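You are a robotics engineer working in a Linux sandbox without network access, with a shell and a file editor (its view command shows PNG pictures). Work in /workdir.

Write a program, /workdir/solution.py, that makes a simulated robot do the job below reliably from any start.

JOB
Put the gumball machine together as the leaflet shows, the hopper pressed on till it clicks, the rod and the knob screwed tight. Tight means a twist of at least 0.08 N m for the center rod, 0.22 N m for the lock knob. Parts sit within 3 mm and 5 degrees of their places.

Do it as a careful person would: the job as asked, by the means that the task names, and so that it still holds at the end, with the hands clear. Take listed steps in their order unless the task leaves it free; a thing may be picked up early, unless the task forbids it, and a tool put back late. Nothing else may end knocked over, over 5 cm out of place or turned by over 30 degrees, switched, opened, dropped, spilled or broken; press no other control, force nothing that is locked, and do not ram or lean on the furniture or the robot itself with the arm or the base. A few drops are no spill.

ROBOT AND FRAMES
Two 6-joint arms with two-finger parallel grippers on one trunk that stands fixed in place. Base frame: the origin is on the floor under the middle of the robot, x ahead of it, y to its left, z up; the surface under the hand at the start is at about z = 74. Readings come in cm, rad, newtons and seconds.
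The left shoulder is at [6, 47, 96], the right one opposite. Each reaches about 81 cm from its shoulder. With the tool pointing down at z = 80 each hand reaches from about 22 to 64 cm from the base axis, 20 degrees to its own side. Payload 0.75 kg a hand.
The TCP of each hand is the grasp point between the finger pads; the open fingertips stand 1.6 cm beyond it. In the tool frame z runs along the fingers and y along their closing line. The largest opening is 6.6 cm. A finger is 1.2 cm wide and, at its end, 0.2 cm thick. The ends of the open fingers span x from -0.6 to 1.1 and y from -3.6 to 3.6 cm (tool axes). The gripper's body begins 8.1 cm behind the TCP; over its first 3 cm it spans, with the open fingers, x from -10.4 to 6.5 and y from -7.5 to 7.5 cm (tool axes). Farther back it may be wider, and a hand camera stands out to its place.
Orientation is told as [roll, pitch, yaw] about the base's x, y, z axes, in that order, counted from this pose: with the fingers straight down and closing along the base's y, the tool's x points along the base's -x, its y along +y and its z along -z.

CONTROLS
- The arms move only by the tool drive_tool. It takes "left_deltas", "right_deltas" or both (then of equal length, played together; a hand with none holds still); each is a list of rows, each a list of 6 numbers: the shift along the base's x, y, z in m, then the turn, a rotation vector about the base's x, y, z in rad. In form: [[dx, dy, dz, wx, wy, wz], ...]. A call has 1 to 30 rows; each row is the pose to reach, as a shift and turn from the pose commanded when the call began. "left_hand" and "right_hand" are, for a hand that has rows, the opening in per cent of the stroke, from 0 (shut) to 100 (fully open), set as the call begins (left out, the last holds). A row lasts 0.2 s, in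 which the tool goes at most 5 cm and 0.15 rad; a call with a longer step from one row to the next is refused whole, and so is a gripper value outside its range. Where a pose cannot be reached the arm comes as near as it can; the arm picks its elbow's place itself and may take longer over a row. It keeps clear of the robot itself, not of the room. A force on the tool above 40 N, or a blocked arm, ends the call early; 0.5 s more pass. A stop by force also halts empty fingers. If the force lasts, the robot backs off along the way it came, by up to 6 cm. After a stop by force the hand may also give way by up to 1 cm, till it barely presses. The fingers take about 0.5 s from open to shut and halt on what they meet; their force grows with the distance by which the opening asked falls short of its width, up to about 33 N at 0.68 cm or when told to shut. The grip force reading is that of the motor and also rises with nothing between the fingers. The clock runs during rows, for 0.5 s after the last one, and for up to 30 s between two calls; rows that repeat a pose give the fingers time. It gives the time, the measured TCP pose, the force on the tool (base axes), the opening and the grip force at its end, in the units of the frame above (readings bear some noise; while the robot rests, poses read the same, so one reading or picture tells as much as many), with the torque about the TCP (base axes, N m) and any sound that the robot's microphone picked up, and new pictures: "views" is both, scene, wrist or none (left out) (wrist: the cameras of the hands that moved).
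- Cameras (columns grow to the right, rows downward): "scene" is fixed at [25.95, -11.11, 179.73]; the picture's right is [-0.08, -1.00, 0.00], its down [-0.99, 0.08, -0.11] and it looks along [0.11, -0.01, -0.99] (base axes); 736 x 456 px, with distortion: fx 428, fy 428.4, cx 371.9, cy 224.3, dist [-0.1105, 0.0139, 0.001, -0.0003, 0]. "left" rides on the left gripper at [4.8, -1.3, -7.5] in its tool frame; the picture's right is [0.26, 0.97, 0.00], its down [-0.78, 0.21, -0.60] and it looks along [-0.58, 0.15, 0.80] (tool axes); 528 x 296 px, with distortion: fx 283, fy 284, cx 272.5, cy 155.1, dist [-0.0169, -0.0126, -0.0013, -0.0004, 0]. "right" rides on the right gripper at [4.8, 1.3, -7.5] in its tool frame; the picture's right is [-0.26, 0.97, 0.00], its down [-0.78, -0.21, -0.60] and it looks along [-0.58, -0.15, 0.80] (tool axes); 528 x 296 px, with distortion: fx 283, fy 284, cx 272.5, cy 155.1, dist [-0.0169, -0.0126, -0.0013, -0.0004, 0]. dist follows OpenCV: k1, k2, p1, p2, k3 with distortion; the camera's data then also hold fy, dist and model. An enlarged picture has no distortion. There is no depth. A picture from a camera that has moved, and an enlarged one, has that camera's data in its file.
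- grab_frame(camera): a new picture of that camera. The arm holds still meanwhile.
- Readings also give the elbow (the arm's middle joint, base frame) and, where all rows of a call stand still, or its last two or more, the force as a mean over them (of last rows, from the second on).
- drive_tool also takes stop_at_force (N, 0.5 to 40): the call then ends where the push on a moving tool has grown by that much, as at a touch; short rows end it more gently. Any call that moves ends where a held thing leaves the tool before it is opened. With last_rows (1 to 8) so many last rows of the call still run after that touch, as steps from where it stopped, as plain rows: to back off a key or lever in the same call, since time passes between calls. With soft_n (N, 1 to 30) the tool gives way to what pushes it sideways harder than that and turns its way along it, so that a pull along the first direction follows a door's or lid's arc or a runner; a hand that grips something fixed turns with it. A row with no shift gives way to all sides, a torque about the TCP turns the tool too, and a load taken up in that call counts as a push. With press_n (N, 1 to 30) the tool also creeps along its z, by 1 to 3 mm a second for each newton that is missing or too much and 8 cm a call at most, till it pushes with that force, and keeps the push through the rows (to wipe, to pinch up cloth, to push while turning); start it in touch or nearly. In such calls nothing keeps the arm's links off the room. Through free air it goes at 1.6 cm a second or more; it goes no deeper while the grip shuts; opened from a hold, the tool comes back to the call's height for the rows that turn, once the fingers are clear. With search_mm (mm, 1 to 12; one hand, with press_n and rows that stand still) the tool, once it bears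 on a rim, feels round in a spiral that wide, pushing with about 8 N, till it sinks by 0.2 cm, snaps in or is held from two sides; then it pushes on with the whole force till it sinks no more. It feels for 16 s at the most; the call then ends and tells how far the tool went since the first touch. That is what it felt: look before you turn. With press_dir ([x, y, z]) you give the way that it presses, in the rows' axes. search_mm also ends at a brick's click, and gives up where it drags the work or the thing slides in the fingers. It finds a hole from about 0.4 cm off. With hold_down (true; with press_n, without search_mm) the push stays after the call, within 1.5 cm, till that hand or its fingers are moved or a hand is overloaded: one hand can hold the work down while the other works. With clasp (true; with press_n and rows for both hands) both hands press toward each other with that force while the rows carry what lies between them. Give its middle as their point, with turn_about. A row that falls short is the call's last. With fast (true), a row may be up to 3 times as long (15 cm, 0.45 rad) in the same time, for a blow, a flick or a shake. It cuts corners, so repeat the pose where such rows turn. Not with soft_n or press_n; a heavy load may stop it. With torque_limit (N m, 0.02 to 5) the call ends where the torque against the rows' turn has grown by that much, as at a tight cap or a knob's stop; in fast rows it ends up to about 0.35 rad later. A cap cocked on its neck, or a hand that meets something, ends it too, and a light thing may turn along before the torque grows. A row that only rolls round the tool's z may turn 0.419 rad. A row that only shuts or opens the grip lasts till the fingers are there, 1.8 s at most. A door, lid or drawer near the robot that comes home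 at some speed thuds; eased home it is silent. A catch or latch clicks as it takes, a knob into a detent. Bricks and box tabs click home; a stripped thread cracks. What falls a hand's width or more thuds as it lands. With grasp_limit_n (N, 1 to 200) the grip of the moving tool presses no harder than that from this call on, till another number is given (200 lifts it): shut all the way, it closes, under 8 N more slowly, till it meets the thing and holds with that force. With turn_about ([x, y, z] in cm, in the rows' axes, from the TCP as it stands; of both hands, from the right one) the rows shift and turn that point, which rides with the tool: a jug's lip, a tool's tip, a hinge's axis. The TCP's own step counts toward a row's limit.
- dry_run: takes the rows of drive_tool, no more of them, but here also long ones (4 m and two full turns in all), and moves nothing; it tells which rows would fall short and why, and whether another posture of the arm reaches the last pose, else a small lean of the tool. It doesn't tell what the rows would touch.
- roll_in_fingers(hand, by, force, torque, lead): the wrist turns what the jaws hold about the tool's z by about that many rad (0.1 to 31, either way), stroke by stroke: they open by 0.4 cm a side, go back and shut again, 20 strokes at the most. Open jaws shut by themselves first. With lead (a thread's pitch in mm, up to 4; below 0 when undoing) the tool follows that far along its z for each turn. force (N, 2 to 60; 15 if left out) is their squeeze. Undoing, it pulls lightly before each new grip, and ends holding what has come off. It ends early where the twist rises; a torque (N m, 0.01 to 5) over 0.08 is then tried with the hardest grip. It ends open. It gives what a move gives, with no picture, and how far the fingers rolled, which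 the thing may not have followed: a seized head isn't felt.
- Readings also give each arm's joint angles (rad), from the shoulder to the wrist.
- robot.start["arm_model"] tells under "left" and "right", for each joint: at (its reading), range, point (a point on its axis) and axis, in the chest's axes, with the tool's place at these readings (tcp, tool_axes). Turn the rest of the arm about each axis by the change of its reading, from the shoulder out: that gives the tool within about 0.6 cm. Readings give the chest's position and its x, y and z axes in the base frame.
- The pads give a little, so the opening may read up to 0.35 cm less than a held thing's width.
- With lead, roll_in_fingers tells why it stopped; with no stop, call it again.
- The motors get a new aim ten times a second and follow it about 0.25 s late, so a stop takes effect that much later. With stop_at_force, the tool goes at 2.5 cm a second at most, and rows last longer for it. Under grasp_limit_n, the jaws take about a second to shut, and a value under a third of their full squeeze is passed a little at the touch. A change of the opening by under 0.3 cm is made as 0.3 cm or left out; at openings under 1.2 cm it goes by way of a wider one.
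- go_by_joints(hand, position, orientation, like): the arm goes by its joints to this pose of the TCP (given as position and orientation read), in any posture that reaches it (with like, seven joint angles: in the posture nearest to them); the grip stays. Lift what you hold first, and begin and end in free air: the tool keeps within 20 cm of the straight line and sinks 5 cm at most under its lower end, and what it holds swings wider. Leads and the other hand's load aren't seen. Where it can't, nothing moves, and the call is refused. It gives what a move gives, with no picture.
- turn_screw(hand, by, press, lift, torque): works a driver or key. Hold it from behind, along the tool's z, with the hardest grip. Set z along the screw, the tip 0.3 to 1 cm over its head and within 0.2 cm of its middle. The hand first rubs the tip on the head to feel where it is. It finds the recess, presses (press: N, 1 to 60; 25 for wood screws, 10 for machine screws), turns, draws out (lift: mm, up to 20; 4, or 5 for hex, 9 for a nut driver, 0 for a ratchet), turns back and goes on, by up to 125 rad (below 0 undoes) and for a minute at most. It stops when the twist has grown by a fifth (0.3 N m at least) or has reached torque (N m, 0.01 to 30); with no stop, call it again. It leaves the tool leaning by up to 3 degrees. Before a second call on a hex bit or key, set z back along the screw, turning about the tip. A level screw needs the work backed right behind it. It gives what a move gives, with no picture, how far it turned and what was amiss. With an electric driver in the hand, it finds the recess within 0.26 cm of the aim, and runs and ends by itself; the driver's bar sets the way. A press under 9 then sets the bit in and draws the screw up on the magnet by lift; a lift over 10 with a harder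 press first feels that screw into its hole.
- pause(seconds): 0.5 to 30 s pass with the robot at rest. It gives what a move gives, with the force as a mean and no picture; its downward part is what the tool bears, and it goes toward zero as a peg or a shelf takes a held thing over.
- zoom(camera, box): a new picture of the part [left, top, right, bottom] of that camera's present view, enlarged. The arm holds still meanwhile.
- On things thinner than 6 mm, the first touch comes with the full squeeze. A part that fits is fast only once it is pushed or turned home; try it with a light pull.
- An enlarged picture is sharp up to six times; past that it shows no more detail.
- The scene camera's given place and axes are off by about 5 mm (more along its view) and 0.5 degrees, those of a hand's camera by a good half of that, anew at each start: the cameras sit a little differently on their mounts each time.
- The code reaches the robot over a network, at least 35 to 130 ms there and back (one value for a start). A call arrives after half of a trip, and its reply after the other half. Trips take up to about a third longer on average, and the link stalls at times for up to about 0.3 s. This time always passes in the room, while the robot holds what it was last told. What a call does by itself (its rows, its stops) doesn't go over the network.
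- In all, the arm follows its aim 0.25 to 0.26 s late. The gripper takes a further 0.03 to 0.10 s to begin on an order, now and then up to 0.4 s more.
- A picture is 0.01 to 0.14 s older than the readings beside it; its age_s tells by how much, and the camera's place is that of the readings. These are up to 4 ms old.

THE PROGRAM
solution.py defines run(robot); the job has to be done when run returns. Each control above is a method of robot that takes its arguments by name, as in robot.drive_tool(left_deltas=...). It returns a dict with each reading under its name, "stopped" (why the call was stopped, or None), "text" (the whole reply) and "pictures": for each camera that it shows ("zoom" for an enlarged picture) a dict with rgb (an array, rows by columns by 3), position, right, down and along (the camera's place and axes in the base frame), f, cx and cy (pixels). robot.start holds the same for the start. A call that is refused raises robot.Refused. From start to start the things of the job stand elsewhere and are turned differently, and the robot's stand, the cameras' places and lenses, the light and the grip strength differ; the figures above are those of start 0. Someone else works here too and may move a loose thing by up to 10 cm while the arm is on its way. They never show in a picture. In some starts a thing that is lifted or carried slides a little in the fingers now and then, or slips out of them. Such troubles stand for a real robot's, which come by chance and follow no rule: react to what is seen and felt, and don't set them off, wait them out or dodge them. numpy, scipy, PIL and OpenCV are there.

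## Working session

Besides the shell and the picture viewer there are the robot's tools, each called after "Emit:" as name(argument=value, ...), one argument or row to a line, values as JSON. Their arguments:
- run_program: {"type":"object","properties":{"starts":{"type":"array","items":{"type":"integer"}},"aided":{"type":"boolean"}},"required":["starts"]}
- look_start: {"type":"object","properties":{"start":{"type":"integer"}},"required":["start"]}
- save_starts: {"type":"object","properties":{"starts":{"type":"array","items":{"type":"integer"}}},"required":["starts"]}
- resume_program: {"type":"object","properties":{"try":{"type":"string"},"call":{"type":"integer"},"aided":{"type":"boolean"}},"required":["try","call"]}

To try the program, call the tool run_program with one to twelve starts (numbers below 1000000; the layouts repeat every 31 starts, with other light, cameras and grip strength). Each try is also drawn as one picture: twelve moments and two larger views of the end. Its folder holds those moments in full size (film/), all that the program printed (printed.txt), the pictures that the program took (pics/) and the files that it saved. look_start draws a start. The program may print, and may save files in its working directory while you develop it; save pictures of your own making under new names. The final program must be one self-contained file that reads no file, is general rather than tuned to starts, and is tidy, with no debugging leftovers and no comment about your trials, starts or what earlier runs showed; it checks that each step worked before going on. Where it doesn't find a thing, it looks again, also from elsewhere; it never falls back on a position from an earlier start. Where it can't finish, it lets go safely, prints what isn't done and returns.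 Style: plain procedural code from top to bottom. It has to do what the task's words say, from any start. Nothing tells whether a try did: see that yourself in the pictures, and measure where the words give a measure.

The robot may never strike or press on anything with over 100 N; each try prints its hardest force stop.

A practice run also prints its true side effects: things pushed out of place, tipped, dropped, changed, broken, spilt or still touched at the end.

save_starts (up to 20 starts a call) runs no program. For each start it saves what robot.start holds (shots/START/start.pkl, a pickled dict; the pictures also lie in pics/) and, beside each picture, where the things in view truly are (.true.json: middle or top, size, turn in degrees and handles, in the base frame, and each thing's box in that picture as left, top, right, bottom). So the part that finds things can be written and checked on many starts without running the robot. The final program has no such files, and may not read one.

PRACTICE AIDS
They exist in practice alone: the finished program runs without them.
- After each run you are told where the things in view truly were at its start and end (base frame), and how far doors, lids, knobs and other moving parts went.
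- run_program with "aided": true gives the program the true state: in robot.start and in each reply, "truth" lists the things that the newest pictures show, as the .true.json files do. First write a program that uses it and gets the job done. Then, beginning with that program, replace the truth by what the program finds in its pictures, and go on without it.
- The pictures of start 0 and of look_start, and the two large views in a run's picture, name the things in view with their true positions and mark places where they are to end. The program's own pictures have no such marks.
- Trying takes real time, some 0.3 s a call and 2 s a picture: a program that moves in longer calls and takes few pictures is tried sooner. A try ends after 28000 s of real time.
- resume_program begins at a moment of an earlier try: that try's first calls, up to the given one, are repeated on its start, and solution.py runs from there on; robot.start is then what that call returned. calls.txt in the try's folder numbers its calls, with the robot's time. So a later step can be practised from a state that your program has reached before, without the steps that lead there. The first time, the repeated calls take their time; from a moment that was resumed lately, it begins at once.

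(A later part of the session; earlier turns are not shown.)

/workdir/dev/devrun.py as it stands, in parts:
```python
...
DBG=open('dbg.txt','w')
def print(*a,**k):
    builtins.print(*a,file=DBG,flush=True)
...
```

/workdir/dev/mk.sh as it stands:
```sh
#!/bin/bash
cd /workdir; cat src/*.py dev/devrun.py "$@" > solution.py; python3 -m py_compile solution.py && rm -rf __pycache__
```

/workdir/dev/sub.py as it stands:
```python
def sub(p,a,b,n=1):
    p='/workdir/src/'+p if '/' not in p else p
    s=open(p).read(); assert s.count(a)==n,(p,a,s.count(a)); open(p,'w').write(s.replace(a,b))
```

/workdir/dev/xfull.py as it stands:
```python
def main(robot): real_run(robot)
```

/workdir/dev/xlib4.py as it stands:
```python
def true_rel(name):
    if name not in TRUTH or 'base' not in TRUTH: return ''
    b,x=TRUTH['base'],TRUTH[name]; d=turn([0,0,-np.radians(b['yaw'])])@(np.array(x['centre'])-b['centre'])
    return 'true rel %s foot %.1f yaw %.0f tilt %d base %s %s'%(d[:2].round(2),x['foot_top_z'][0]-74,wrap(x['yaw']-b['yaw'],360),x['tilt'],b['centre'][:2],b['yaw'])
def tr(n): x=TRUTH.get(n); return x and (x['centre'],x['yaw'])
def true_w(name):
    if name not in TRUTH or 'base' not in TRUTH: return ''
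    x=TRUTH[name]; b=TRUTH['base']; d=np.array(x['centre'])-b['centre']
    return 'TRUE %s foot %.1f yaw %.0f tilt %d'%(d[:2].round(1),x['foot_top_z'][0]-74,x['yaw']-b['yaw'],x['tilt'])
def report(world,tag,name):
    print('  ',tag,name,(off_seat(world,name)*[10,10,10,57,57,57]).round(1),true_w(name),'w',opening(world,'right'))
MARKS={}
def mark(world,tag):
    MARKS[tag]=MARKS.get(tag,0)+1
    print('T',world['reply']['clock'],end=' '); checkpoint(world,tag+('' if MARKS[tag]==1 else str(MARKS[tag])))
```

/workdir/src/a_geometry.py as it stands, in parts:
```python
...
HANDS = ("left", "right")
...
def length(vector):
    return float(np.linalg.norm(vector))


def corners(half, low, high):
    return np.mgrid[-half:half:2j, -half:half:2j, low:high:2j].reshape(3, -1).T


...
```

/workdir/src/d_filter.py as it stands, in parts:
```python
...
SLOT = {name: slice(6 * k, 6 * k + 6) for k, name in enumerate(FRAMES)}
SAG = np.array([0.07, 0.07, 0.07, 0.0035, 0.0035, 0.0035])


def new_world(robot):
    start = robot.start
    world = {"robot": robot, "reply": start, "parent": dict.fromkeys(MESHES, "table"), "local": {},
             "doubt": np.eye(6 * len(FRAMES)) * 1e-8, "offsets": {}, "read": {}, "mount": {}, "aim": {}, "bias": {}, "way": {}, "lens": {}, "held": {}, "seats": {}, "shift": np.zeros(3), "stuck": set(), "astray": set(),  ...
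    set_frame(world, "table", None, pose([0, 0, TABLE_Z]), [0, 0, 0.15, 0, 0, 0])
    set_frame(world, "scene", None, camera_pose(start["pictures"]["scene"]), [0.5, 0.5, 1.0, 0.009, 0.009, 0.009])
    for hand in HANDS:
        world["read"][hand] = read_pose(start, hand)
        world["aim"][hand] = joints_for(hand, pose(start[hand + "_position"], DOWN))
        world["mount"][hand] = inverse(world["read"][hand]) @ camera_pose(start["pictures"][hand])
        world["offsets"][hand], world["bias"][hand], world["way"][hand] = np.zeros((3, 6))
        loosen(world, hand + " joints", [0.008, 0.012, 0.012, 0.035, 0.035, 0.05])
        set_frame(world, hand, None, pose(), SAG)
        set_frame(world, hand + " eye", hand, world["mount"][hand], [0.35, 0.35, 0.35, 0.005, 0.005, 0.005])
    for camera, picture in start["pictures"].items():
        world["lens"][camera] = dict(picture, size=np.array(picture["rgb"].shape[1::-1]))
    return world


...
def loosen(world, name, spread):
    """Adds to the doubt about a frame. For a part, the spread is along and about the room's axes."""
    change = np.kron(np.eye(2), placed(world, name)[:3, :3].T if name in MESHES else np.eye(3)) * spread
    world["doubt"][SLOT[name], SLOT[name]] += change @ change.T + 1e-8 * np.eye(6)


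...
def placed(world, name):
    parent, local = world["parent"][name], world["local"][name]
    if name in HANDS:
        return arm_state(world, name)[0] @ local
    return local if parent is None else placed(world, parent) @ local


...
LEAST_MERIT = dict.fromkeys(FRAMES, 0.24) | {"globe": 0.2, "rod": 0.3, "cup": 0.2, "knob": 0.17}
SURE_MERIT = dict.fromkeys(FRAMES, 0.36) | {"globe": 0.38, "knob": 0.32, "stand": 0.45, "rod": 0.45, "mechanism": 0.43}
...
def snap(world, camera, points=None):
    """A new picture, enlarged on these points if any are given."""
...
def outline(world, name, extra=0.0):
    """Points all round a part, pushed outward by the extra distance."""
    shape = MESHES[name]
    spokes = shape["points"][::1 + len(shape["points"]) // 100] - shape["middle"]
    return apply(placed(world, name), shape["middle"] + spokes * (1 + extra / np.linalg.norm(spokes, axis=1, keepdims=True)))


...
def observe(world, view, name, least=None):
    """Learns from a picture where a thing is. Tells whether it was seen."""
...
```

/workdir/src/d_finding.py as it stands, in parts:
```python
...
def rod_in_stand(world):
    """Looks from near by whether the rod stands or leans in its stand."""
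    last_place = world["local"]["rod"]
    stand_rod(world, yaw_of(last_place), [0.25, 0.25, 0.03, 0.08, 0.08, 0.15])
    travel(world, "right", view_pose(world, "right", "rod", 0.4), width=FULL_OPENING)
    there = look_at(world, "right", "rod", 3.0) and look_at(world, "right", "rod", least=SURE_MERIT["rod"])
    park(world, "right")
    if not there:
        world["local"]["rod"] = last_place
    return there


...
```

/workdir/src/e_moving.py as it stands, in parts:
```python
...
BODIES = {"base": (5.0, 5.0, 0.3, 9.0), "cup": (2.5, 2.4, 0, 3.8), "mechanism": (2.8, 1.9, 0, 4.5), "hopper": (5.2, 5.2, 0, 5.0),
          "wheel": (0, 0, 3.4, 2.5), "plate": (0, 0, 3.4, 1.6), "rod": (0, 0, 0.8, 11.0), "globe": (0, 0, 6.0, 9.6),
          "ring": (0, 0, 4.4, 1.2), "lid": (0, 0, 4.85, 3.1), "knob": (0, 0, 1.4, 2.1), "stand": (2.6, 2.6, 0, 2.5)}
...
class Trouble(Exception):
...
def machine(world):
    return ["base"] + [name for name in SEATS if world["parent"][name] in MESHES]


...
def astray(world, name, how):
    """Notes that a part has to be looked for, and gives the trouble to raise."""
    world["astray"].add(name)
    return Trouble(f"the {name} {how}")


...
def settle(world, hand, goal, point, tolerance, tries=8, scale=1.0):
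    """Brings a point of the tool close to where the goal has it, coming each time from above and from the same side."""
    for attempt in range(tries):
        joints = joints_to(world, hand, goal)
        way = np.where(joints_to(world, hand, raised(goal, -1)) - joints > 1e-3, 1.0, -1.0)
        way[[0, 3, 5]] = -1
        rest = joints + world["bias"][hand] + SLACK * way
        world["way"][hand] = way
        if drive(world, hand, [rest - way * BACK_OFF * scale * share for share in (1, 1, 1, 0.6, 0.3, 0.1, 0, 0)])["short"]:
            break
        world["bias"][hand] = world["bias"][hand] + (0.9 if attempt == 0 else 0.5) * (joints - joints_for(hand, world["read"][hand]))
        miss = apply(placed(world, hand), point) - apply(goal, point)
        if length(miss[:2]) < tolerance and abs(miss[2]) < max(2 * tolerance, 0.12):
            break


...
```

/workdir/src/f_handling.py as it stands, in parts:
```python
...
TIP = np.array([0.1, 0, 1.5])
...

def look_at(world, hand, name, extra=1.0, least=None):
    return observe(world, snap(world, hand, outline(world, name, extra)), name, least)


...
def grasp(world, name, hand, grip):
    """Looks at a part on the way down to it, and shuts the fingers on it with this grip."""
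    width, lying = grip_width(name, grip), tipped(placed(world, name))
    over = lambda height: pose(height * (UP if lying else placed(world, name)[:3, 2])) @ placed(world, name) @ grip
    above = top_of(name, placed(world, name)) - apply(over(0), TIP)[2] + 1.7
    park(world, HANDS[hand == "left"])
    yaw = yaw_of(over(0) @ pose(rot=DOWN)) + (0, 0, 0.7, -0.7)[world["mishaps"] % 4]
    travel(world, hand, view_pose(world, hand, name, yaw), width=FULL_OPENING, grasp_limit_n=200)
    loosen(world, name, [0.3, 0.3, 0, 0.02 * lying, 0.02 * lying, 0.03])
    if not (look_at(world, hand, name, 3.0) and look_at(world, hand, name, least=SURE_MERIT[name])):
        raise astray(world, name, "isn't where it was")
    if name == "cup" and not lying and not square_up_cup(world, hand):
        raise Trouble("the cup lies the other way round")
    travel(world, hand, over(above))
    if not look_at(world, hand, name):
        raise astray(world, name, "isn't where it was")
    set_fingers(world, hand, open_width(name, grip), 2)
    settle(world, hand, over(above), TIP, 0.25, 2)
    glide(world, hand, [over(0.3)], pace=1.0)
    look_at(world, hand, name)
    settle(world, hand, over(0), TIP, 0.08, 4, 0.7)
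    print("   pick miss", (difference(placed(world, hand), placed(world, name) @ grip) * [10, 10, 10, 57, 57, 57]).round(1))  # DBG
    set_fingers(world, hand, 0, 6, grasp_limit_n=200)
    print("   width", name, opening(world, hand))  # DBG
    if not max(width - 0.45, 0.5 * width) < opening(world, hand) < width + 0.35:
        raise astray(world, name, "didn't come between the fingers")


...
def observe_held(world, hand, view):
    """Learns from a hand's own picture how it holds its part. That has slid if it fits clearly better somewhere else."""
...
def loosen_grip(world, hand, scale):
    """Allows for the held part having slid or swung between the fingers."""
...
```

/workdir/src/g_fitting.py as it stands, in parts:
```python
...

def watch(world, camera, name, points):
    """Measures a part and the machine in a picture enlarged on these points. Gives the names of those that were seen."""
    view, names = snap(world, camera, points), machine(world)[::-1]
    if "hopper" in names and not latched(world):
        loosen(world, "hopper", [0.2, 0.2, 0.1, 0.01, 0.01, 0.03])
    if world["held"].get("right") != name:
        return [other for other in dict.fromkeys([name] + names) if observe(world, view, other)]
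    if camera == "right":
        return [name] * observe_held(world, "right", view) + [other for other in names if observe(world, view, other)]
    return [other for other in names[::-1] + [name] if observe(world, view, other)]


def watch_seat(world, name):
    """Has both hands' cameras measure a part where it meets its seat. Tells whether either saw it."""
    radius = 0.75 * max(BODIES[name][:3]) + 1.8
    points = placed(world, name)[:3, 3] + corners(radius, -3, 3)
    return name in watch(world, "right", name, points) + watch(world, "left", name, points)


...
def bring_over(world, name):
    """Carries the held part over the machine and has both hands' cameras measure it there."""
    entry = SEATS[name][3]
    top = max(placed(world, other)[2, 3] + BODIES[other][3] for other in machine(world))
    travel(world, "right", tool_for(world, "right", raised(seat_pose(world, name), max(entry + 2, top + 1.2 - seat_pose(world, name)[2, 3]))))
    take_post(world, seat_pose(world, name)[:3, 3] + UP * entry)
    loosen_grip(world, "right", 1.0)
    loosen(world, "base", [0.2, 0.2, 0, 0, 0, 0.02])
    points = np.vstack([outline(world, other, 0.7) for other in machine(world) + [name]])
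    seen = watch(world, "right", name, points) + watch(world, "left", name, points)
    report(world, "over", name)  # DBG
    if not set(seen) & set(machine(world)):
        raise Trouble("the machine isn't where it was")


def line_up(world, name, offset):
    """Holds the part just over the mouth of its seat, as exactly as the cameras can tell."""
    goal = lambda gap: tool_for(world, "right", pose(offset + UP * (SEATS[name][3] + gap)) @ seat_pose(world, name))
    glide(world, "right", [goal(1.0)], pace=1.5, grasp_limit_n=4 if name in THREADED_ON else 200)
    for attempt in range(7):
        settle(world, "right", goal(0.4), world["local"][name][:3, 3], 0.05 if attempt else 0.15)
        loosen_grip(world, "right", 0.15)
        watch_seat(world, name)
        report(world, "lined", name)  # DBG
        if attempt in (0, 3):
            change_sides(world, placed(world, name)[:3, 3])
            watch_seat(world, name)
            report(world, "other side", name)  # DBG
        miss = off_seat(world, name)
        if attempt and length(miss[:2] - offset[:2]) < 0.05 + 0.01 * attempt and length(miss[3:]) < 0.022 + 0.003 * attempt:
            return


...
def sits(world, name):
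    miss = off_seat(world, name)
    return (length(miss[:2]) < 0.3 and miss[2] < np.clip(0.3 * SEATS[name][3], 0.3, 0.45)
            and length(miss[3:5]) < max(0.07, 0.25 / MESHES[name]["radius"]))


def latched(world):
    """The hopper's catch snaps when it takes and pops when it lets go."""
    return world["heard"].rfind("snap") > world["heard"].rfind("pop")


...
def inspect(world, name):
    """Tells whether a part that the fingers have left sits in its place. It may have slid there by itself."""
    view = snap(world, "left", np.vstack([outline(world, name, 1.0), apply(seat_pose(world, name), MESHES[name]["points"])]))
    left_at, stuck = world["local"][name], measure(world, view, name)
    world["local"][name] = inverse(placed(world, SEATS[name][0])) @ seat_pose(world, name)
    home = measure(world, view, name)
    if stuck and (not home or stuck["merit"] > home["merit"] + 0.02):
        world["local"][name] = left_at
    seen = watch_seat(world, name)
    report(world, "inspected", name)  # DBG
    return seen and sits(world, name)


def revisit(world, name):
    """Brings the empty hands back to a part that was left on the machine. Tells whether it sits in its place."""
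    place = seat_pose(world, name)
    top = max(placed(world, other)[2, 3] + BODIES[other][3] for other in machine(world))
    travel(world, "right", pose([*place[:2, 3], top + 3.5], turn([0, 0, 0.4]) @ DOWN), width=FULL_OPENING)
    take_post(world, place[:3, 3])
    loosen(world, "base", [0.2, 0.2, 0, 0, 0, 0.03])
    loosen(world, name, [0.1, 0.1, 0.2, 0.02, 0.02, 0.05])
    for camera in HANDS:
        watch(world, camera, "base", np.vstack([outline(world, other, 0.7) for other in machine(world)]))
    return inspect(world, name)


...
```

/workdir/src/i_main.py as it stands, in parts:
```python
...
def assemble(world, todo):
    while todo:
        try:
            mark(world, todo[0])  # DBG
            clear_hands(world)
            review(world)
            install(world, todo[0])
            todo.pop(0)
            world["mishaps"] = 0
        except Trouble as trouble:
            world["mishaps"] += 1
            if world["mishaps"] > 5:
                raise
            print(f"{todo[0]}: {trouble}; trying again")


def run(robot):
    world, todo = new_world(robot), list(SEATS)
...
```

```bash
cd /workdir; cp -r src /tmp/src_before_$(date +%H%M); cat > /tmp/e.py <<'E'
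from sub import sub
sub('g_fitting.py','''def watch(world, camera, name, points):
    """Measures a part and the machine in a picture enlarged on these points. Gives the names of those that were seen."""
    view, names = snap(world, camera, points), machine(world)[::-1]
    if "hopper" in names and not latched(world):
        loosen(world, "hopper", [0.2, 0.2, 0.1, 0.01, 0.01, 0.03])
    if world["held"].get("right") != name:
        return [other for other in dict.fromkeys([name] + names) if observe(world, view, other)]
    if camera == "right":
        return [name] * observe_held(world, "right", view) + [other for other in names if observe(world, view, other)]
    return [other for other in names[::-1] + [name] if observe(world, view, other)]


def watch_seat(world, name):
    """Has both hands' cameras measure a part where it meets its seat. Tells whether either saw it."""
    radius = 0.75 * max(BODIES[name][:3]) + 1.8
    points = placed(world, name)[:3, 3] + corners(radius, -3, 3)
    return name in watch(world, "right", name, points) + watch(world, "left", name, points)
''','''def watch(world, camera, name, points, least=LEAST_MERIT):
    """Measures a part and the machine in a picture enlarged on these points. Gives the names of those that were seen."""
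    view, names = snap(world, camera, points), machine(world)[::-1]
    if "hopper" in names and not latched(world):
        loosen(world, "hopper", [0.2, 0.2, 0.1, 0.01, 0.01, 0.03])
    if world["held"].get("right") != name:
        names = dict.fromkeys([name] + names)
    elif camera == "right":
        observe_held(world, "right", view)
    else:
        names = names[::-1] + [name]
    return {other for other in names if observe(world, view, other, least[other])}


def watch_seat(world, name):
    """Has both hands' cameras measure a part where it meets its seat. Gives the names of the parts that were seen."""
    radius = 0.75 * max(BODIES[name][:3]) + 1.8
    points = placed(world, name)[:3, 3] + corners(radius, -3, 3)
    return watch(world, "right", name, points) | watch(world, "left", name, points)


def expect_machine(world, seen):
    if seen.isdisjoint(machine(world)):
        raise Trouble("the machine isn't where it was")


def watch_machine(world, name):
    """Has the hands' cameras, which have just come to the machine, measure all of it and this part."""
    loosen(world, "base", [0.2, 0.2, 0, 0, 0, 0.02])
    points = np.vstack([outline(world, other, 0.7) for other in machine(world) + [name]])
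    watch(world, "right", name, points, SURE_MERIT)
    expect_machine(world, watch(world, "left", name, points, SURE_MERIT))
''')
sub('g_fitting.py','''    loosen(world, "base", [0.2, 0.2, 0, 0, 0, 0.02])
    points = np.vstack([outline(world, other, 0.7) for other in machine(world) + [name]])
    seen = watch(world, "right", name, points) + watch(world, "left", name, points)
    report(world, "over", name)  # DBG
    if not set(seen) & set(machine(world)):
        raise Trouble("the machine isn't where it was")
''','''    watch_machine(world, name)
    report(world, "over", name)  # DBG
''')
sub('g_fitting.py','''        loosen_grip(world, "right", 0.15)
        watch_seat(world, name)
''','''        loosen_grip(world, "right", 0.15)
        expect_machine(world, watch_seat(world, name))
''')
sub('g_fitting.py','''    seen = watch_seat(world, name)
    report(world, "inspected", name)  # DBG
    return seen and sits(world, name)''','''    seen = watch_seat(world, name)
    report(world, "inspected", name)  # DBG
    return name in seen and sits(world, name)''')
sub('g_fitting.py','''    loosen(world, "base", [0.2, 0.2, 0, 0, 0, 0.03])
    loosen(world, name, [0.1, 0.1, 0.2, 0.02, 0.02, 0.05])
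    for camera in HANDS:
        watch(world, camera, "base", np.vstack([outline(world, other, 0.7) for other in machine(world)]))
''','''    loosen(world, name, [0.1, 0.1, 0.2, 0.02, 0.02, 0.05])
    watch_machine(world, "base")
''')
sub('f_handling.py','''def look_at(world, hand, name, extra=1.0, least=None):
    return observe(world, snap(world, hand, outline(world, name, extra)), name, least)
''','''def look_at(world, hand, name, extra=1.0, share=0.85):
    """Tells whether a hand's camera sees a part with this share of the merit that leaves no doubt."""
    return observe(world, snap(world, hand, outline(world, name, extra)), name, share * SURE_MERIT[name])


def expect(world, hand, name, extra=1.0, share=0.85):
    if not look_at(world, hand, name, extra, share):
        raise astray(world, name, "isn't where it was")
''')
sub('f_handling.py','''    if not (look_at(world, hand, name, 3.0) and look_at(world, hand, name, least=SURE_MERIT[name])):
        raise astray(world, name, "isn't where it was")
''','''    expect(world, hand, name, extra=3.0)
    expect(world, hand, name, share=1.0)
''')
sub('f_handling.py','''    if not look_at(world, hand, name):
        raise astray(world, name, "isn't where it was")
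    set_fingers''','''    expect(world, hand, name)
    set_fingers''')
sub('f_handling.py','''    look_at(world, hand, name)
    settle(world, hand, over(0), TIP, 0.08, 4, 0.7)''','''    expect(world, hand, name, share=0.7)
    settle(world, hand, over(0), TIP, 0.08, 8, 0.7)''')
sub('d_finding.py','''look_at(world, "right", "rod", least=SURE_MERIT["rod"])''','''look_at(world, "right", "rod", share=1.0)''')
sub('e_moving.py','''        if length(miss[:2]) < tolerance and abs(miss[2]) < max(2 * tolerance, 0.12):
            break''','''        if max(length(miss[:2]) / tolerance, abs(miss[2]) / max(2 * tolerance, 0.12)) < max(1, (attempt - 1) / 2):
            break''')
sub('d_filter.py','''SAG = np.array([0.07, 0.07, 0.07, 0.0035, 0.0035, 0.0035])
''','''SAG = np.array([0.07, 0.07, 0.07, 0.0035, 0.0035, 0.0035])
JOINT_ERRORS = np.array([0.008, 0.012, 0.012, 0.035, 0.035, 0.05])
''')
sub('d_filter.py','''[0.008, 0.012, 0.012, 0.035, 0.035, 0.05])
        set_frame''','''JOINT_ERRORS)
        set_frame''')
sub('i_main.py','''            print(f"{todo[0]}: {trouble}; trying again")
''','''            print(f"{todo[0]}: {trouble}; trying again")
            for hand in HANDS:
                loosen(world, hand + " joints", 0.25 * world["mishaps"] * JOINT_ERRORS)
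''')
E
cd dev; ../dev/py /tmp/e.py || PYTHONPATH=/workdir/dev ./py /tmp/e.py; cd ..; grep -n "watch_seat\|look_at\|watch(" src/*.py
```

```text
src/d_finding.py:130:    there = look_at(world, "right", "rod", 3.0) and look_at(world, "right", "rod", share=1.0)
src/d_finding.py:168:    look_at(world, "right", "base", 3.0)
src/d_finding.py:169:    look_at(world, "right", "base")
src/f_handling.py:58:def look_at(world, hand, name, extra=1.0, share=0.85):
src/f_handling.py:64:    if not look_at(world, hand, name, extra, share):
src/g_fitting.py:60:def watch(world, camera, name, points, least=LEAST_MERIT):
src/g_fitting.py:74:def watch_seat(world, name):
src/g_fitting.py:78:    return watch(world, "right", name, points) | watch(world, "left", name, points)
src/g_fitting.py:90:    watch(world, "right", name, points, SURE_MERIT)
src/g_fitting.py:91:    expect_machine(world, watch(world, "left", name, points, SURE_MERIT))
src/g_fitting.py:144:        expect_machine(world, watch_seat(world, name))
src/g_fitting.py:148:            watch_seat(world, name)
src/g_fitting.py:170:    watch_seat(world, name)
src/g_fitting.py:192:            watch(world, camera, "hopper", np.vstack([outline(world, other, 0.7) for other in ("base", "hopper")]))
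src/g_fitting.py:235:    seen = watch_seat(world, name)
src/h_screwing.py:37:    watch_seat(world, name)
```

```bash
cd /workdir; dev/mk.sh dev/xlib4.py dev/xfull.py
```

```text
(no output)
```

Emit:
run_program(
  starts=[39,40,111,112,113,114,115,116,117,118,119,120],
  aided=true,
)

```text
start 39: the program ran to its end; ended at 2097 s after 1218 calls; force stops 0; side effects: none; picture: runs/074_start39/film.png
truly, at the start (base frame, cm): machine base middle [46.7, -16.3, 78.5], turned -91.0 degrees; coin cup middle [35.6, -6.9, 75.9], turned -178.0 degrees; coin mechanism middle [29.0, 11.3, 76.2], turned -101.0 degrees; candy wheel middle [63.8, -5.4, 75.2], turned -75.0 degrees; brush plate middle [53.9, 8.7, 74.8], turned 17.0 degrees; globe middle [56.4, -44.5, 78.8], turned 139.0 degrees; sealing ring middle [32.3, -23.5, 74.6], turned -44.0 degrees; machine lid middle [39.2, -41.7, 75.5], turned 56.0 degrees; hopper middle [41.8, 9.2, 76.5], turned 164.0 degrees; center rod middle [58.3, -27.5, 79.9], turned 90.0 degrees; lock knob middle [60.7, -13.8, 75.0], turned -14.0 degrees
truly, at the end (base frame, cm): machine base middle [43.7, -25.4, 78.5], turned -92.0 degrees; coin cup middle [44.5, -25.5, 80.1], turned 89.0 degrees; coin mechanism middle [38.6, -25.3, 80.7], turned -92.0 degrees; candy wheel middle [43.7, -25.4, 84.9], turned -92.0 degrees; brush plate middle [43.9, -25.7, 85.3], turned 26.0 degrees; globe middle [43.8, -25.5, 88.4], turned 171.0 degrees; sealing ring middle [43.8, -25.5, 93.1], turned -76.0 degrees; machine lid middle [43.8, -25.4, 94.6], turned 88.0 degrees; hopper middle [43.7, -25.4, 85.0], turned 88.0 degrees; center rod middle [43.7, -25.4, 91.8], turned 57.0 degrees; lock knob middle [43.7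, -25.4, 97.2], turned 177.0 degrees; green lead middle [36.0, -66.5, 74.3]; green plug middle [46.7, -61.3, 74.6], turned -90.0 degrees; green plug middle [46.7, -71.7, 74.6], turned -90.0 degrees; green tray middle [51.6, 44.5, 75.4], turned -90.0 degrees; blue plug middle [46.8, -78.3, 74.6], turned -90.0 degrees

start 40: the program ran to its end; ended at 2041 s after 1193 calls; force stops 0; side effects: none; picture: runs/074_start40/film.png
truly, at the start (base frame, cm): machine base middle [46.9, -4.6, 78.5], turned -80.0 degrees; coin cup middle [59.8, -9.1, 75.9], turned -154.0 degrees; coin mechanism middle [33.4, 15.7, 76.2], turned 90.0 degrees; candy wheel middle [49.3, -19.6, 75.2], turned 44.0 degrees; brush plate middle [32.2, 6.8, 74.8], turned 143.0 degrees; globe middle [57.3, -38.6, 78.8], turned 159.0 degrees; sealing ring middle [35.3, -19.4, 74.6], turned -99.0 degrees; machine lid middle [34.9, -32.3, 75.5], turned -160.0 degrees; hopper middle [50.8, 13.9, 76.5], turned -143.0 degrees; center rod middle [58.3, -17.5, 79.9], turned 90.0 degrees; lock knob middle [29.8, -1.0, 75.0], turned -97.0 degrees
truly, at the end (base frame, cm): machine base middle [34.4, -16.5, 78.5], turned -83.0 degrees; coin cup middle [35.3, -16.4, 80.1], turned 97.0 degrees; coin mechanism middle [29.3, -17.2, 80.7], turned -83.0 degrees; brush plate middle [34.7, -16.7, 85.3], turned 35.0 degrees; globe middle [34.5, -16.5, 88.4], turned 169.0 degrees; sealing ring middle [34.6, -16.5, 93.1], turned -135.0 degrees; machine lid middle [34.5, -16.6, 94.6], turned -98.0 degrees; hopper middle [34.4, -16.5, 85.0], turned -83.0 degrees; center rod middle [34.4, -16.5, 91.8], turned 67.0 degrees; lock knob middle [34.4, -16.5, 97.2], turned 154.0 degrees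; green lead middle [36.0, -56.5, 74.3]; green plug middle [46.7, -61.7, 74.6], turned -90.0 degrees; green plug middle [46.7, -51.3, 74.6], turned -90.0 degrees; blue plug middle [46.8, -68.3, 74.6], turned -90.0 degrees; green tray middle [51.6, 54.5, 75.4], turned -90.0 degrees

start 111: the program ran to its end; ended at 2079 s after 1197 calls; force stops 0; side effects: none; picture: runs/074_start111/film.png
truly, at the start (base frame, cm): machine base middle [45.9, -12.1, 78.5], turned 147.0 degrees; coin cup middle [41.7, 6.1, 75.9], turned 9.0 degrees; coin mechanism middle [40.5, 14.6, 76.2], turned -156.0 degrees; candy wheel middle [64.3, -7.0, 75.2], turned -119.0 degrees; brush plate middle [67.5, 23.5, 74.8], turned 55.0 degrees; globe middle [51.3, -30.2, 78.8], turned 161.0 degrees; sealing ring middle [29.3, -15.8, 74.6], turned 46.0 degrees; machine lid middle [34.8, -40.9, 75.5], turned 54.0 degrees; hopper middle [53.5, 15.8, 76.5], turned 0.0 degrees; center rod middle [58.3, -17.5, 79.9], turned 90.0 degrees; lock knob middle [31.4, 2.7, 75.0], turned -176.0 degrees
truly, at the end (base frame, cm): machine base middle [39.8, -20.8, 78.5], turned 149.0 degrees; coin cup middle [39.4, -21.3, 80.1], turned -31.0 degrees; coin mechanism middle [42.4, -16.4, 80.7], turned 149.0 degrees; brush plate middle [39.9, -21.1, 85.3], turned 27.0 degrees; globe middle [39.8, -20.9, 88.4], turned 159.0 degrees; sealing ring middle [39.8, -20.9, 93.1], turned 15.0 degrees; machine lid middle [39.8, -20.8, 94.6], turned 51.0 degrees; hopper middle [39.8, -20.8, 85.0], turned -31.0 degrees; center rod middle [39.8, -20.8, 91.8], turned 58.0 degrees; lock knob middle [39.8, -20.8, 97.2], turned 50.0 degrees; green lead middle [36.0, -56.5, 74.3]; green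 plug middle [46.7, -61.7, 74.6], turned -90.0 degrees; green plug middle [46.7, -51.3, 74.6], turned -90.0 degrees; blue plug middle [46.8, -68.3, 74.6], turned -90.0 degrees; green tray middle [51.6, 54.5, 75.4], turned -90.0 degrees

start 112: the program ran to its end; ended at 1870 s after 1070 calls; force stops 0; side effects: none; picture: runs/074_start112/film.png
truly, at the start (base frame, cm): machine base middle [46.7, -10.5, 78.5], turned 173.0 degrees; coin cup middle [31.7, -0.7, 75.9], turned 87.0 degrees; coin mechanism middle [31.8, -12.7, 76.2], turned 98.0 degrees; candy wheel middle [64.7, 8.1, 75.2], turned 70.0 degrees; brush plate middle [62.8, -8.8, 74.8], turned -133.0 degrees; globe middle [62.8, -38.7, 78.8], turned 70.0 degrees; sealing ring middle [31.3, -24.2, 74.6], turned -134.0 degrees; machine lid middle [40.6, -37.9, 75.5], turned -70.0 degrees; hopper middle [46.4, 8.2, 76.5], turned -110.0 degrees; center rod middle [58.3, -22.5, 79.9], turned 90.0 degrees; lock knob middle [45.1, -27.5, 75.0], turned -102.0 degrees; green plug middle [46.7, -56.3, 74.6], turned -90.0 degrees; green lead middle [36.0, -61.5, 74.3]
truly, at the end (base frame, cm): machine base middle [42.9, -13.1, 78.5], turned 172.0 degrees; coin cup middle [42.8, -13.9, 80.1], turned 172.0 degrees; coin mechanism middle [43.6, -8.1, 80.7], turned 172.0 degrees; candy wheel middle [42.9, -13.2, 84.9], turned 51.0 degrees; brush plate middle [43.0, -13.0, 85.3], turned 171.0 degrees; globe middle [42.9, -13.3, 88.4], turned 127.0 degrees; sealing ring middle [43.0, -13.2, 93.1], turned -111.0 degrees; machine lid middle [42.9, -13.2, 94.6], turned -46.0 degrees; hopper middle [42.9, -13.1, 85.0], turned 172.0 degrees; center rod middle [42.9, -13.1, 91.8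], turned 111.0 degrees; lock knob middle [42.9, -13.1, 97.2], turned -38.0 degrees; green lead middle [36.0, -61.5, 74.3]; green plug middle [46.7, -56.3, 74.6], turned -90.0 degrees; green plug middle [46.7, -66.7, 74.6], turned -90.0 degrees; blue plug middle [46.8, -73.3, 74.6], turned -90.0 degrees; green tray middle [51.6, 49.5, 75.4], turned -90.0 degrees

start 113: the program ran to its end; ended at 1898 s after 1116 calls; force stops 0; side effects: none; picture: runs/074_start113/film.png
truly, at the start (base frame, cm): machine base middle [41.1, -13.1, 78.5], turned -89.0 degrees; coin cup middle [28.2, -15.3, 75.9], turned 9.0 degrees; coin mechanism middle [31.1, 17.7, 76.2], turned -166.0 degrees; candy wheel middle [50.5, 7.1, 75.2], turned 113.0 degrees; brush plate middle [57.5, 17.8, 74.8], turned 61.0 degrees; globe middle [55.7, -34.3, 78.8], turned -151.0 degrees; sealing ring middle [36.0, -27.5, 74.6], turned -7.0 degrees; machine lid middle [36.8, -41.9, 75.5], turned 64.0 degrees; hopper middle [55.6, -7.9, 76.5], turned -169.0 degrees; center rod middle [53.3, -22.5, 79.9], turned 90.0 degrees; lock knob middle [32.9, 2.7, 75.0], turned 15.0 degrees
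truly, at the end (base frame, cm): machine base middle [39.1, -15.1, 78.5], turned -92.0 degrees; coin mechanism middle [34.0, -14.9, 80.7], turned -92.0 degrees; candy wheel middle [39.1, -15.1, 84.9], turned 88.0 degrees; brush plate middle [39.2, -15.4, 85.3], turned 26.0 degrees; globe middle [39.2, -15.0, 88.4], turned -153.0 degrees; sealing ring middle [39.2, -15.1, 93.1], turned 51.0 degrees; machine lid middle [39.2, -15.1, 94.6], turned 88.0 degrees; hopper middle [39.1, -15.1, 85.0], turned 89.0 degrees; lock knob middle [39.1, -15.0, 97.2], turned -60.0 degrees; green lead middle [31.0, -61.5, 74.3]; green plug middle [41.7, -56.3, 74.6], turned -90.0 degrees; green plug middle [41.7, -66.7, 74.6], turned -90.0 degrees; green tray middle [46.6, 49.5, 75.4], turned -90.0 degrees; blue plug middle [41.8, -73.3, 74.6], turned -90.0 degrees; price flag middle [63.8, 55.0, 78.8], turned -90.0 degrees

start 114: the program ran to its end; ended at 2123 s after 1211 calls; force stops 0; side effects: none; picture: runs/074_start114/film.png
truly, at the start (base frame, cm): machine base middle [41.5, -2.3, 78.5], turned 109.0 degrees; coin cup middle [45.5, 25.2, 75.9], turned -16.0 degrees; coin mechanism middle [31.0, 18.2, 76.2], turned -1.0 degrees; candy wheel middle [59.5, -6.3, 75.2], turned -123.0 degrees; brush plate middle [62.6, 21.5, 74.8], turned 74.0 degrees; globe middle [60.9, -30.8, 78.8], turned 169.0 degrees; sealing ring middle [33.3, -17.2, 74.6], turned 89.0 degrees; machine lid middle [42.5, -32.0, 75.5], turned -143.0 degrees; hopper middle [43.5, 13.8, 76.5], turned -79.0 degrees; center rod middle [58.3, -17.5, 79.9], turned 90.0 degrees; lock knob middle [63.7, 10.1, 75.0], turned -34.0 degrees
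truly, at the end (base frame, cm): machine base middle [40.4, -13.3, 78.5], turned 110.0 degrees; coin cup middle [39.7, -13.7, 80.1], turned -70.0 degrees; coin mechanism middle [45.3, -11.7, 80.6], turned 110.0 degrees; candy wheel middle [40.5, -13.4, 84.9], turned -131.0 degrees; brush plate middle [40.5, -13.6, 85.3], turned -13.0 degrees; globe middle [40.5, -13.3, 88.4], turned -108.0 degrees; sealing ring middle [40.5, -13.4, 93.1], turned 112.0 degrees; machine lid middle [40.4, -13.4, 94.6], turned -151.0 degrees; hopper middle [40.4, -13.3, 85.0], turned -70.0 degrees; center rod middle [40.4, -13.3, 91.8], turned 110.0 degrees; lock knob middle [40.4, -13.3, 97.2], turned -177.0 degrees; green lead middle [36.1, -56.5, 74.3]; green plug middle [46.8, -61.7, 74.6], turned -90.0 degrees; green plug middle [46.8, -51.3, 74.6], turned -90.0 degrees; blue plug middle [46.8, -68.3, 74.6], turned -90.0 degrees; green tray middle [51.6, 54.5, 75.4], turned -90.0 degrees

start 115: the program ran to its end; ended at 1957 s after 1113 calls; force stops 0; side effects: none; picture: runs/074_start115/film.png
truly, at the start (base frame, cm): machine base middle [42.6, -1.5, 78.5], turned -89.0 degrees; coin cup middle [29.3, 15.1, 75.9], turned 105.0 degrees; coin mechanism middle [33.9, 22.9, 76.2], turned -72.0 degrees; candy wheel middle [56.7, -8.6, 75.2], turned 54.0 degrees; brush plate middle [63.6, 19.9, 74.8], turned 48.0 degrees; globe middle [55.0, -32.7, 78.8], turned 93.0 degrees; sealing ring middle [27.8, -9.2, 74.6], turned 19.0 degrees; machine lid middle [32.0, -31.7, 75.5], turned -137.0 degrees; hopper middle [46.7, 16.5, 76.5], turned -92.0 degrees; center rod middle [53.3, -17.5, 79.9], turned 90.0 degrees; lock knob middle [31.1, 4.6,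 75.0], turned -159.0 degrees; green tray middle [46.6, 54.5, 75.4], turned -90.0 degrees; price flag middle [63.8, 49.0, 78.8], turned -90.0 degrees
truly, at the end (base frame, cm): machine base middle [39.4, -17.9, 78.5], turned -90.0 degrees; coin mechanism middle [34.3, -17.9, 80.7], turned -90.0 degrees; candy wheel middle [39.4, -18.0, 84.9], turned 38.0 degrees; brush plate middle [39.2, -18.0, 85.3], turned -90.0 degrees; globe middle [39.5, -18.0, 88.4], turned 93.0 degrees; sealing ring middle [39.5, -18.0, 93.1], turned 16.0 degrees; machine lid middle [39.5, -18.0, 94.6], turned -46.0 degrees; hopper middle [39.4, -17.9, 85.0], turned -90.0 degrees; center rod middle [39.4, -17.9, 91.8], turned 120.0 degrees; lock knob middle [39.4, -17.9, 97.2], turned 111.0 degrees; green lead middle [31.1, -56.5, 74.3]; green plug middle [41.8, -61.7, 74.6], turned -90.0 degrees; green plug middle [41.8, -51.3, 74.6], turned -90.0 degrees; blue plug middle [41.8, -68.3, 74.6], turned -90.0 degrees; green tray middle [46.6, 54.5, 75.4], turned -90.0 degrees; price flag middle [63.8, 60.0, 78.8], turned -90.0 degrees

start 116: the program ran to its end; ended at 1936 s after 1086 calls; force stops 0; side effects: none; picture: runs/074_start116/film.png
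truly, at the start (base frame, cm): machine base middle [47.9, -9.6, 78.5], turned -96.0 degrees; coin cup middle [29.6, 16.9, 75.9], turned 40.0 degrees; coin mechanism middle [31.9, -2.9, 76.2], turned 101.0 degrees; candy wheel middle [55.5, 4.8, 75.2], turned 74.0 degrees; brush plate middle [59.1, 19.8, 74.8], turned 173.0 degrees; globe middle [52.7, -32.4, 78.8], turned -37.0 degrees; sealing ring middle [31.9, -14.4, 74.6], turned -50.0 degrees; machine lid middle [33.8, -29.5, 75.5], turned -75.0 degrees; hopper middle [40.6, 14.5, 76.5], turned 4.0 degrees; center rod middle [58.3, -17.5, 79.9], turned 90.0 degrees; lock knob middle [58.6, -8.4, 75.0], turned 14.0 degrees
truly, at the end (base frame, cm): machine base middle [37.6, -15.8, 78.5], turned -101.0 degrees; coin cup middle [38.4, -16.0, 80.1], turned -100.0 degrees; coin mechanism middle [32.5, -14.8, 80.7], turned -101.0 degrees; candy wheel middle [37.5, -15.8, 84.9], turned 19.0 degrees; brush plate middle [37.7, -15.7, 85.3], turned 138.0 degrees; globe middle [37.6, -15.8, 88.4], turned -50.0 degrees; sealing ring middle [37.6, -15.8, 93.1], turned -32.0 degrees; machine lid middle [37.6, -15.9, 94.6], turned 5.0 degrees; hopper middle [37.6, -15.8, 85.0], turned -100.0 degrees; center rod middle [37.6, -15.8, 91.8], turned 110.0 degrees; lock knob middle [37.6, -15.8, 97.2], turned -123.0 degrees; green lead middle [36.0, -56.5, 74.3]; green plug middle [46.7, -61.7, 74.6], turned -90.0 degrees; green plug middle [46.7, -51.3, 74.6], turned -90.0 degrees; blue plug middle [46.8, -68.3, 74.6], turned -90.0 degrees; green tray middle [51.6, 54.5, 75.4], turned -90.0 degrees

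start 117: the program ran to its end; ended at 1495 s after 908 calls; force stops 0; side effects: none; picture: runs/074_start117/film.png
truly, at the start (base frame, cm): machine base middle [41.3, -11.7, 78.5], turned 5.0 degrees; coin cup middle [33.0, -25.0, 75.9], turned 119.0 degrees; coin mechanism middle [44.0, 16.9, 76.2], turned -133.0 degrees; candy wheel middle [28.9, 19.7, 75.2], turned 30.0 degrees; brush plate middle [55.5, 18.6, 74.8], turned 90.0 degrees; globe middle [53.8, -37.1, 78.8], turned 161.0 degrees; sealing ring middle [49.2, 2.1, 74.6], turned 179.0 degrees; machine lid middle [34.0, -37.9, 75.5], turned 13.0 degrees; hopper middle [34.8, 3.7, 76.5], turned -105.0 degrees; center rod middle [53.3, -17.5, 79.9], turned 90.0 degrees; lock knob middle [27.6, -13.5, 75.0], turned -3.0 degrees
truly, at the end (base frame, cm): machine base middle [40.8, -12.2, 78.5], turned 8.0 degrees; coin mechanism middle [41.6, -17.3, 80.6], turned 8.0 degrees; candy wheel middle [40.8, -12.2, 84.9], turned 13.0 degrees; brush plate middle [40.8, -12.5, 85.3], turned 1.0 degrees; globe middle [40.9, -12.2, 88.4], turned 174.0 degrees; sealing ring middle [40.9, -12.3, 93.1], turned -174.0 degrees; machine lid middle [40.8, -12.3, 94.6], turned 23.0 degrees; hopper middle [40.8, -12.2, 85.0], turned -172.0 degrees; lock knob middle [22.3, -7.8, 75.0], turned -82.0 degrees; green lead middle [31.0, -56.5, 74.3]; green plug middle [41.7, -61.7, 74.6], turned -90.0 degrees; green plug middle [41.7, -51.3, 74.6], turned -90.0 degrees; blue plug middle [41.8, -68.3, 74.6], turned -90.0 degrees; green tray middle [46.6, 54.5, 75.4], turned -90.0 degrees; price flag middle [63.8, 60.0, 78.8], turned -90.0 degrees; price flag middle [63.8, 49.0, 78.8], turned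 -90.0 degrees

start 118: the program ran to its end; ended at 2224 s after 1231 calls; force stops 0; side effects: none; picture: runs/074_start118/film.png
truly, at the start (base frame, cm): machine base middle [53.9, -16.4, 78.5], turned 172.0 degrees; coin cup middle [51.6, 0.1, 75.9], turned -142.0 degrees; coin mechanism middle [36.5, -7.6, 76.2], turned 64.0 degrees; candy wheel middle [41.4, 3.6, 75.2], turned 170.0 degrees; brush plate middle [67.1, 21.8, 74.8], turned 158.0 degrees; globe middle [62.6, -32.6, 78.8], turned 9.0 degrees; sealing ring middle [38.3, -23.3, 74.6], turned 97.0 degrees; machine lid middle [41.3, -37.2, 75.5], turned -175.0 degrees; hopper middle [42.2, 17.2, 76.5], turned -161.0 degrees; center rod middle [63.3, -17.5, 79.9], turned 90.0 degrees; lock knob middle [55.4, 9.3, 75.0], turned 118.0 degrees; green plug middle [51.7, -51.3, 74.6], turned -90.0 degrees
truly, at the end (base frame, cm): machine base middle [39.1, -14.9, 78.5], turned 172.0 degrees; coin mechanism middle [39.9, -9.8, 80.7], turned 172.0 degrees; candy wheel middle [39.2, -14.9, 84.9], turned 113.0 degrees; brush plate middle [39.4, -15.1, 85.3], turned 50.0 degrees; globe middle [39.2, -15.0, 88.4], turned 64.0 degrees; sealing ring middle [39.2, -14.9, 93.1], turned 91.0 degrees; machine lid middle [39.2, -15.0, 94.6], turned 179.0 degrees; hopper middle [39.1, -14.9, 85.0], turned 172.0 degrees; center rod middle [39.1, -14.9, 91.8], turned 112.0 degrees; lock knob middle [39.1, -14.9, 97.2], turned 26.0 degrees; green lead middle [41.0, -56.5, 74.3]; green plug middle [51.7, -61.7, 74.6], turned -90.0 degrees; green plug middle [51.7, -51.3, 74.6], turned -90.0 degrees; blue plug middle [51.8, -68.3, 74.6], turned -90.0 degrees; green tray middle [56.6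, 54.5, 75.4], turned -90.0 degrees

start 119: the program ran to its end; ended at 768 s after 412 calls; force stops 0; side effects: none; picture: runs/074_start119/film.png
truly, at the start (base frame, cm): machine base middle [34.0, -11.7, 78.5], turned 173.0 degrees; coin cup middle [53.4, -10.6, 75.9], turned -97.0 degrees; coin mechanism middle [33.6, 13.6, 76.2], turned 169.0 degrees; candy wheel middle [57.5, -19.3, 75.2], turned -176.0 degrees; brush plate middle [56.7, 10.6, 74.8], turned 133.0 degrees; globe middle [44.5, -42.7, 78.8], turned -62.0 degrees; sealing ring middle [41.9, -26.2, 74.6], turned 16.0 degrees; machine lid middle [27.6, -33.6, 75.5], turned 176.0 degrees; hopper middle [37.8, 3.5, 76.5], turned -83.0 degrees; center rod middle [53.3, -27.5, 79.9], turned 90.0 degrees; lock knob middle [46.6, -13.5, 75.0], turned -178.0 degrees
truly, at the end (base frame, cm): machine base middle [29.6, -11.8, 78.5], turned 172.0 degrees; coin cup middle [29.5, -12.6, 80.1], turned -8.0 degrees; coin mechanism middle [33.6, 13.6, 76.2], turned 169.0 degrees; candy wheel middle [57.5, -19.3, 75.2], turned -176.0 degrees; brush plate middle [56.7, 10.6, 74.8], turned 133.0 degrees; globe middle [44.5, -42.7, 78.8], turned -62.0 degrees; sealing ring middle [41.9, -26.2, 74.6], turned 16.0 degrees; machine lid middle [27.6, -33.6, 75.5], turned 176.0 degrees; hopper middle [37.8, 3.5, 76.5], turned -83.0 degrees; center rod middle [53.3, -27.5, 79.9], turned 90.0 degrees; lock knob middle [46.6, -13.5, 75.0], turned -178.0 degrees; green lead middle [31.1, -66.5, 74.3]; green tray middle [46.6, 44.5, 75.4], turned -90.0 degrees; green plug middle [41.8, -71.7, 74.6], turned -90.0 degrees; blue plug middle [41.8, -78.3, 74.6], turned -90.0 degrees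; green plug middle [41.8, -61.3, 74.6], turned -90.0 degrees

start 120: the program ran to its end; ended at 2177 s after 1211 calls; force stops 0; side effects: none; picture: runs/074_start120/film.png
truly, at the start (base frame, cm): machine base middle [46.3, -6.0, 78.5], turned -90.0 degrees; coin cup middle [39.2, 13.7, 75.9], turned 7.0 degrees; coin mechanism middle [51.2, 13.5, 76.2], turned -105.0 degrees; candy wheel middle [54.4, 23.7, 75.2], turned -14.0 degrees; brush plate middle [30.4, 5.5, 74.8], turned 7.0 degrees; globe middle [57.1, -32.6, 78.8], turned -25.0 degrees; sealing ring middle [32.0, -12.5, 74.6], turned -54.0 degrees; machine lid middle [40.1, -26.6, 75.5], turned 94.0 degrees; hopper middle [60.0, -7.8, 76.5], turned -177.0 degrees; center rod middle [58.3, -17.5, 79.9], turned 90.0 degrees; lock knob middle [59.0, 5.6, 75.0], turned 65.0 degrees
truly, at the end (base frame, cm): machine base middle [41.5, -11.7, 78.5], turned -93.0 degrees; coin cup middle [42.3, -11.7, 80.1], turned -93.0 degrees; coin mechanism middle [36.4, -11.5, 80.7], turned -93.0 degrees; candy wheel middle [41.6, -11.7, 84.9], turned -33.0 degrees; globe middle [41.6, -11.8, 88.4], turned 2.0 degrees; sealing ring middle [41.6, -11.8, 93.1], turned -88.0 degrees; machine lid middle [41.6, -11.8, 94.6], turned -148.0 degrees; hopper middle [41.5, -11.7, 85.0], turned 87.0 degrees; lock knob middle [41.5, -11.7, 97.2], turned -132.0 degrees; green lead middle [36.0, -56.5, 74.3]; green plug middle [46.7, -61.7, 74.6], turned -90.0 degrees; green plug middle [46.7, -51.3, 74.6], turned -90.0 degrees; blue plug middle [46.8, -68.3, 74.6], turned -90.0 degrees; green tray middle [51.6, 54.5, 75.4], turned -90.0 degrees
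```

```bash
cd /workdir; grep -E "trying again|Stopped|put together|pop|thud|stuck|Traceback" runs/074_start*/dbg.txt | cut -c1-220
```

```text
runs/074_start111/dbg.txt:knob: the knob isn't where it was; trying again
runs/074_start111/dbg.txt:The gumball machine is put together.
runs/074_start112/dbg.txt:The gumball machine is put together.
runs/074_start113/dbg.txt:mechanism: the mechanism slipped out of the fingers; trying again
runs/074_start113/dbg.txt:   #809 drive_tool: heard: thud | stopped in row 9 (right hand): the held thing left the tool; the commanded pose is now the measured one
runs/074_start113/dbg.txt:lid: the lid slipped out of the fingers; trying again
runs/074_start113/dbg.txt:The gumball machine is put together.
runs/074_start114/dbg.txt:The gumball machine is put together.
runs/074_start115/dbg.txt:The gumball machine is put together.
runs/074_start116/dbg.txt:The gumball machine is put together.
runs/074_start117/dbg.txt:plate: the plate slipped out of the fingers; trying again
runs/074_start117/dbg.txt:globe: the globe isn't where it was; trying again
runs/074_start117/dbg.txt:globe: the globe slipped out of the fingers; trying again
runs/074_start117/dbg.txt:globe: the globe isn't where it was; trying again
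runs/074_start117/dbg.txt:   #857 drive_tool: heard: thud | stopped in row 7 (right hand): the held thing left the tool; the commanded pose is now the measured one
runs/074_start117/dbg.txt:knob: the knob slipped out of the fingers; trying again
runs/074_start117/dbg.txt:knob: the knob isn't where it was; trying again
runs/074_start117/dbg.txt:knob: the knob isn't where it was; trying again
runs/074_start117/dbg.txt:knob: the knob isn't where it was; trying again
runs/074_start117/dbg.txt:knob: the knob isn't where it was; trying again
runs/074_start117/dbg.txt:Stopped: the knob isn't where it was. Not done: knob.
runs/074_start118/dbg.txt:   #432 drive_tool: heard: thud | stopped in row 8 (right hand): the held thing left the tool; the commanded pose is now the measured one
runs/074_start118/dbg.txt:wheel: the wheel slipped out of the fingers; trying again
runs/074_start118/dbg.txt:The gumball machine is put together.
runs/074_start119/dbg.txt:   stuck mechanism
runs/074_start119/dbg.txt:   stuck mechanism
runs/074_start119/dbg.txt:   stuck mechanism
runs/074_start119/dbg.txt:   stuck mechanism
runs/074_start119/dbg.txt:   stuck mechanism
runs/074_start119/dbg.txt:   stuck mechanism
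runs/074_start119/dbg.txt:mechanism: the mechanism can't be brought within reach; trying again
runs/074_start119/dbg.txt:mechanism: the mechanism isn't where it was; trying again
runs/074_start119/dbg.txt:   stuck mechanism
runs/074_start119/dbg.txt:   stuck mechanism
runs/074_start119/dbg.txt:   stuck mechanism
runs/074_start119/dbg.txt:   stuck mechanism
runs/074_start119/dbg.txt:   stuck mechanism
runs/074_start119/dbg.txt:   stuck mechanism
runs/074_start119/dbg.txt:mechanism: the mechanism can't be brought within reach; trying again
runs/074_start119/dbg.txt:mechanism: the mechanism isn't where it was; trying again
runs/074_start119/dbg.txt:   stuck mechanism
runs/074_start119/dbg.txt:   stuck mechanism
runs/074_start119/dbg.txt:   stuck mechanism
runs/074_start119/dbg.txt:   stuck mechanism
runs/074_start119/dbg.txt:   stuck mechanism
runs/074_start119/dbg.txt:   stuck mechanism
runs/074_start119/dbg.txt:mechanism: the mechanism can't be brought within reach; trying again
runs/074_start119/dbg.txt:   stuck mechanism
runs/074_start119/dbg.txt:   stuck mechanism
runs/074_start119/dbg.txt:   stuck mechanism
runs/074_start119/dbg.txt:   stuck mechanism
runs/074_start119/dbg.txt:   stuck mechanism
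runs/074_start119/dbg.txt:   stuck mechanism
runs/074_start119/dbg.txt:Stopped: the mechanism can't be brought within reach. Not done: mechanism, hopper, wheel, plate, rod, globe, ring, lid, knob.
runs/074_start120/dbg.txt:cup: the cup isn't where it was; trying again
runs/074_start120/dbg.txt:   #969 drive_tool: heard: pop
runs/074_start120/dbg.txt:knob: the hopper has come loose; trying again
runs/074_start120/dbg.txt:knob: the hopper doesn't click; trying again
runs/074_start120/dbg.txt:The gumball machine is put together.
runs/074_start39/dbg.txt:wheel: the wheel isn't where it was; trying again
runs/074_start39/dbg.txt:The gumball machine is put together.
runs/074_start40/dbg.txt:ring: the ring slipped out of the fingers; trying again
runs/074_start40/dbg.txt:The gumball machine is put together.
```

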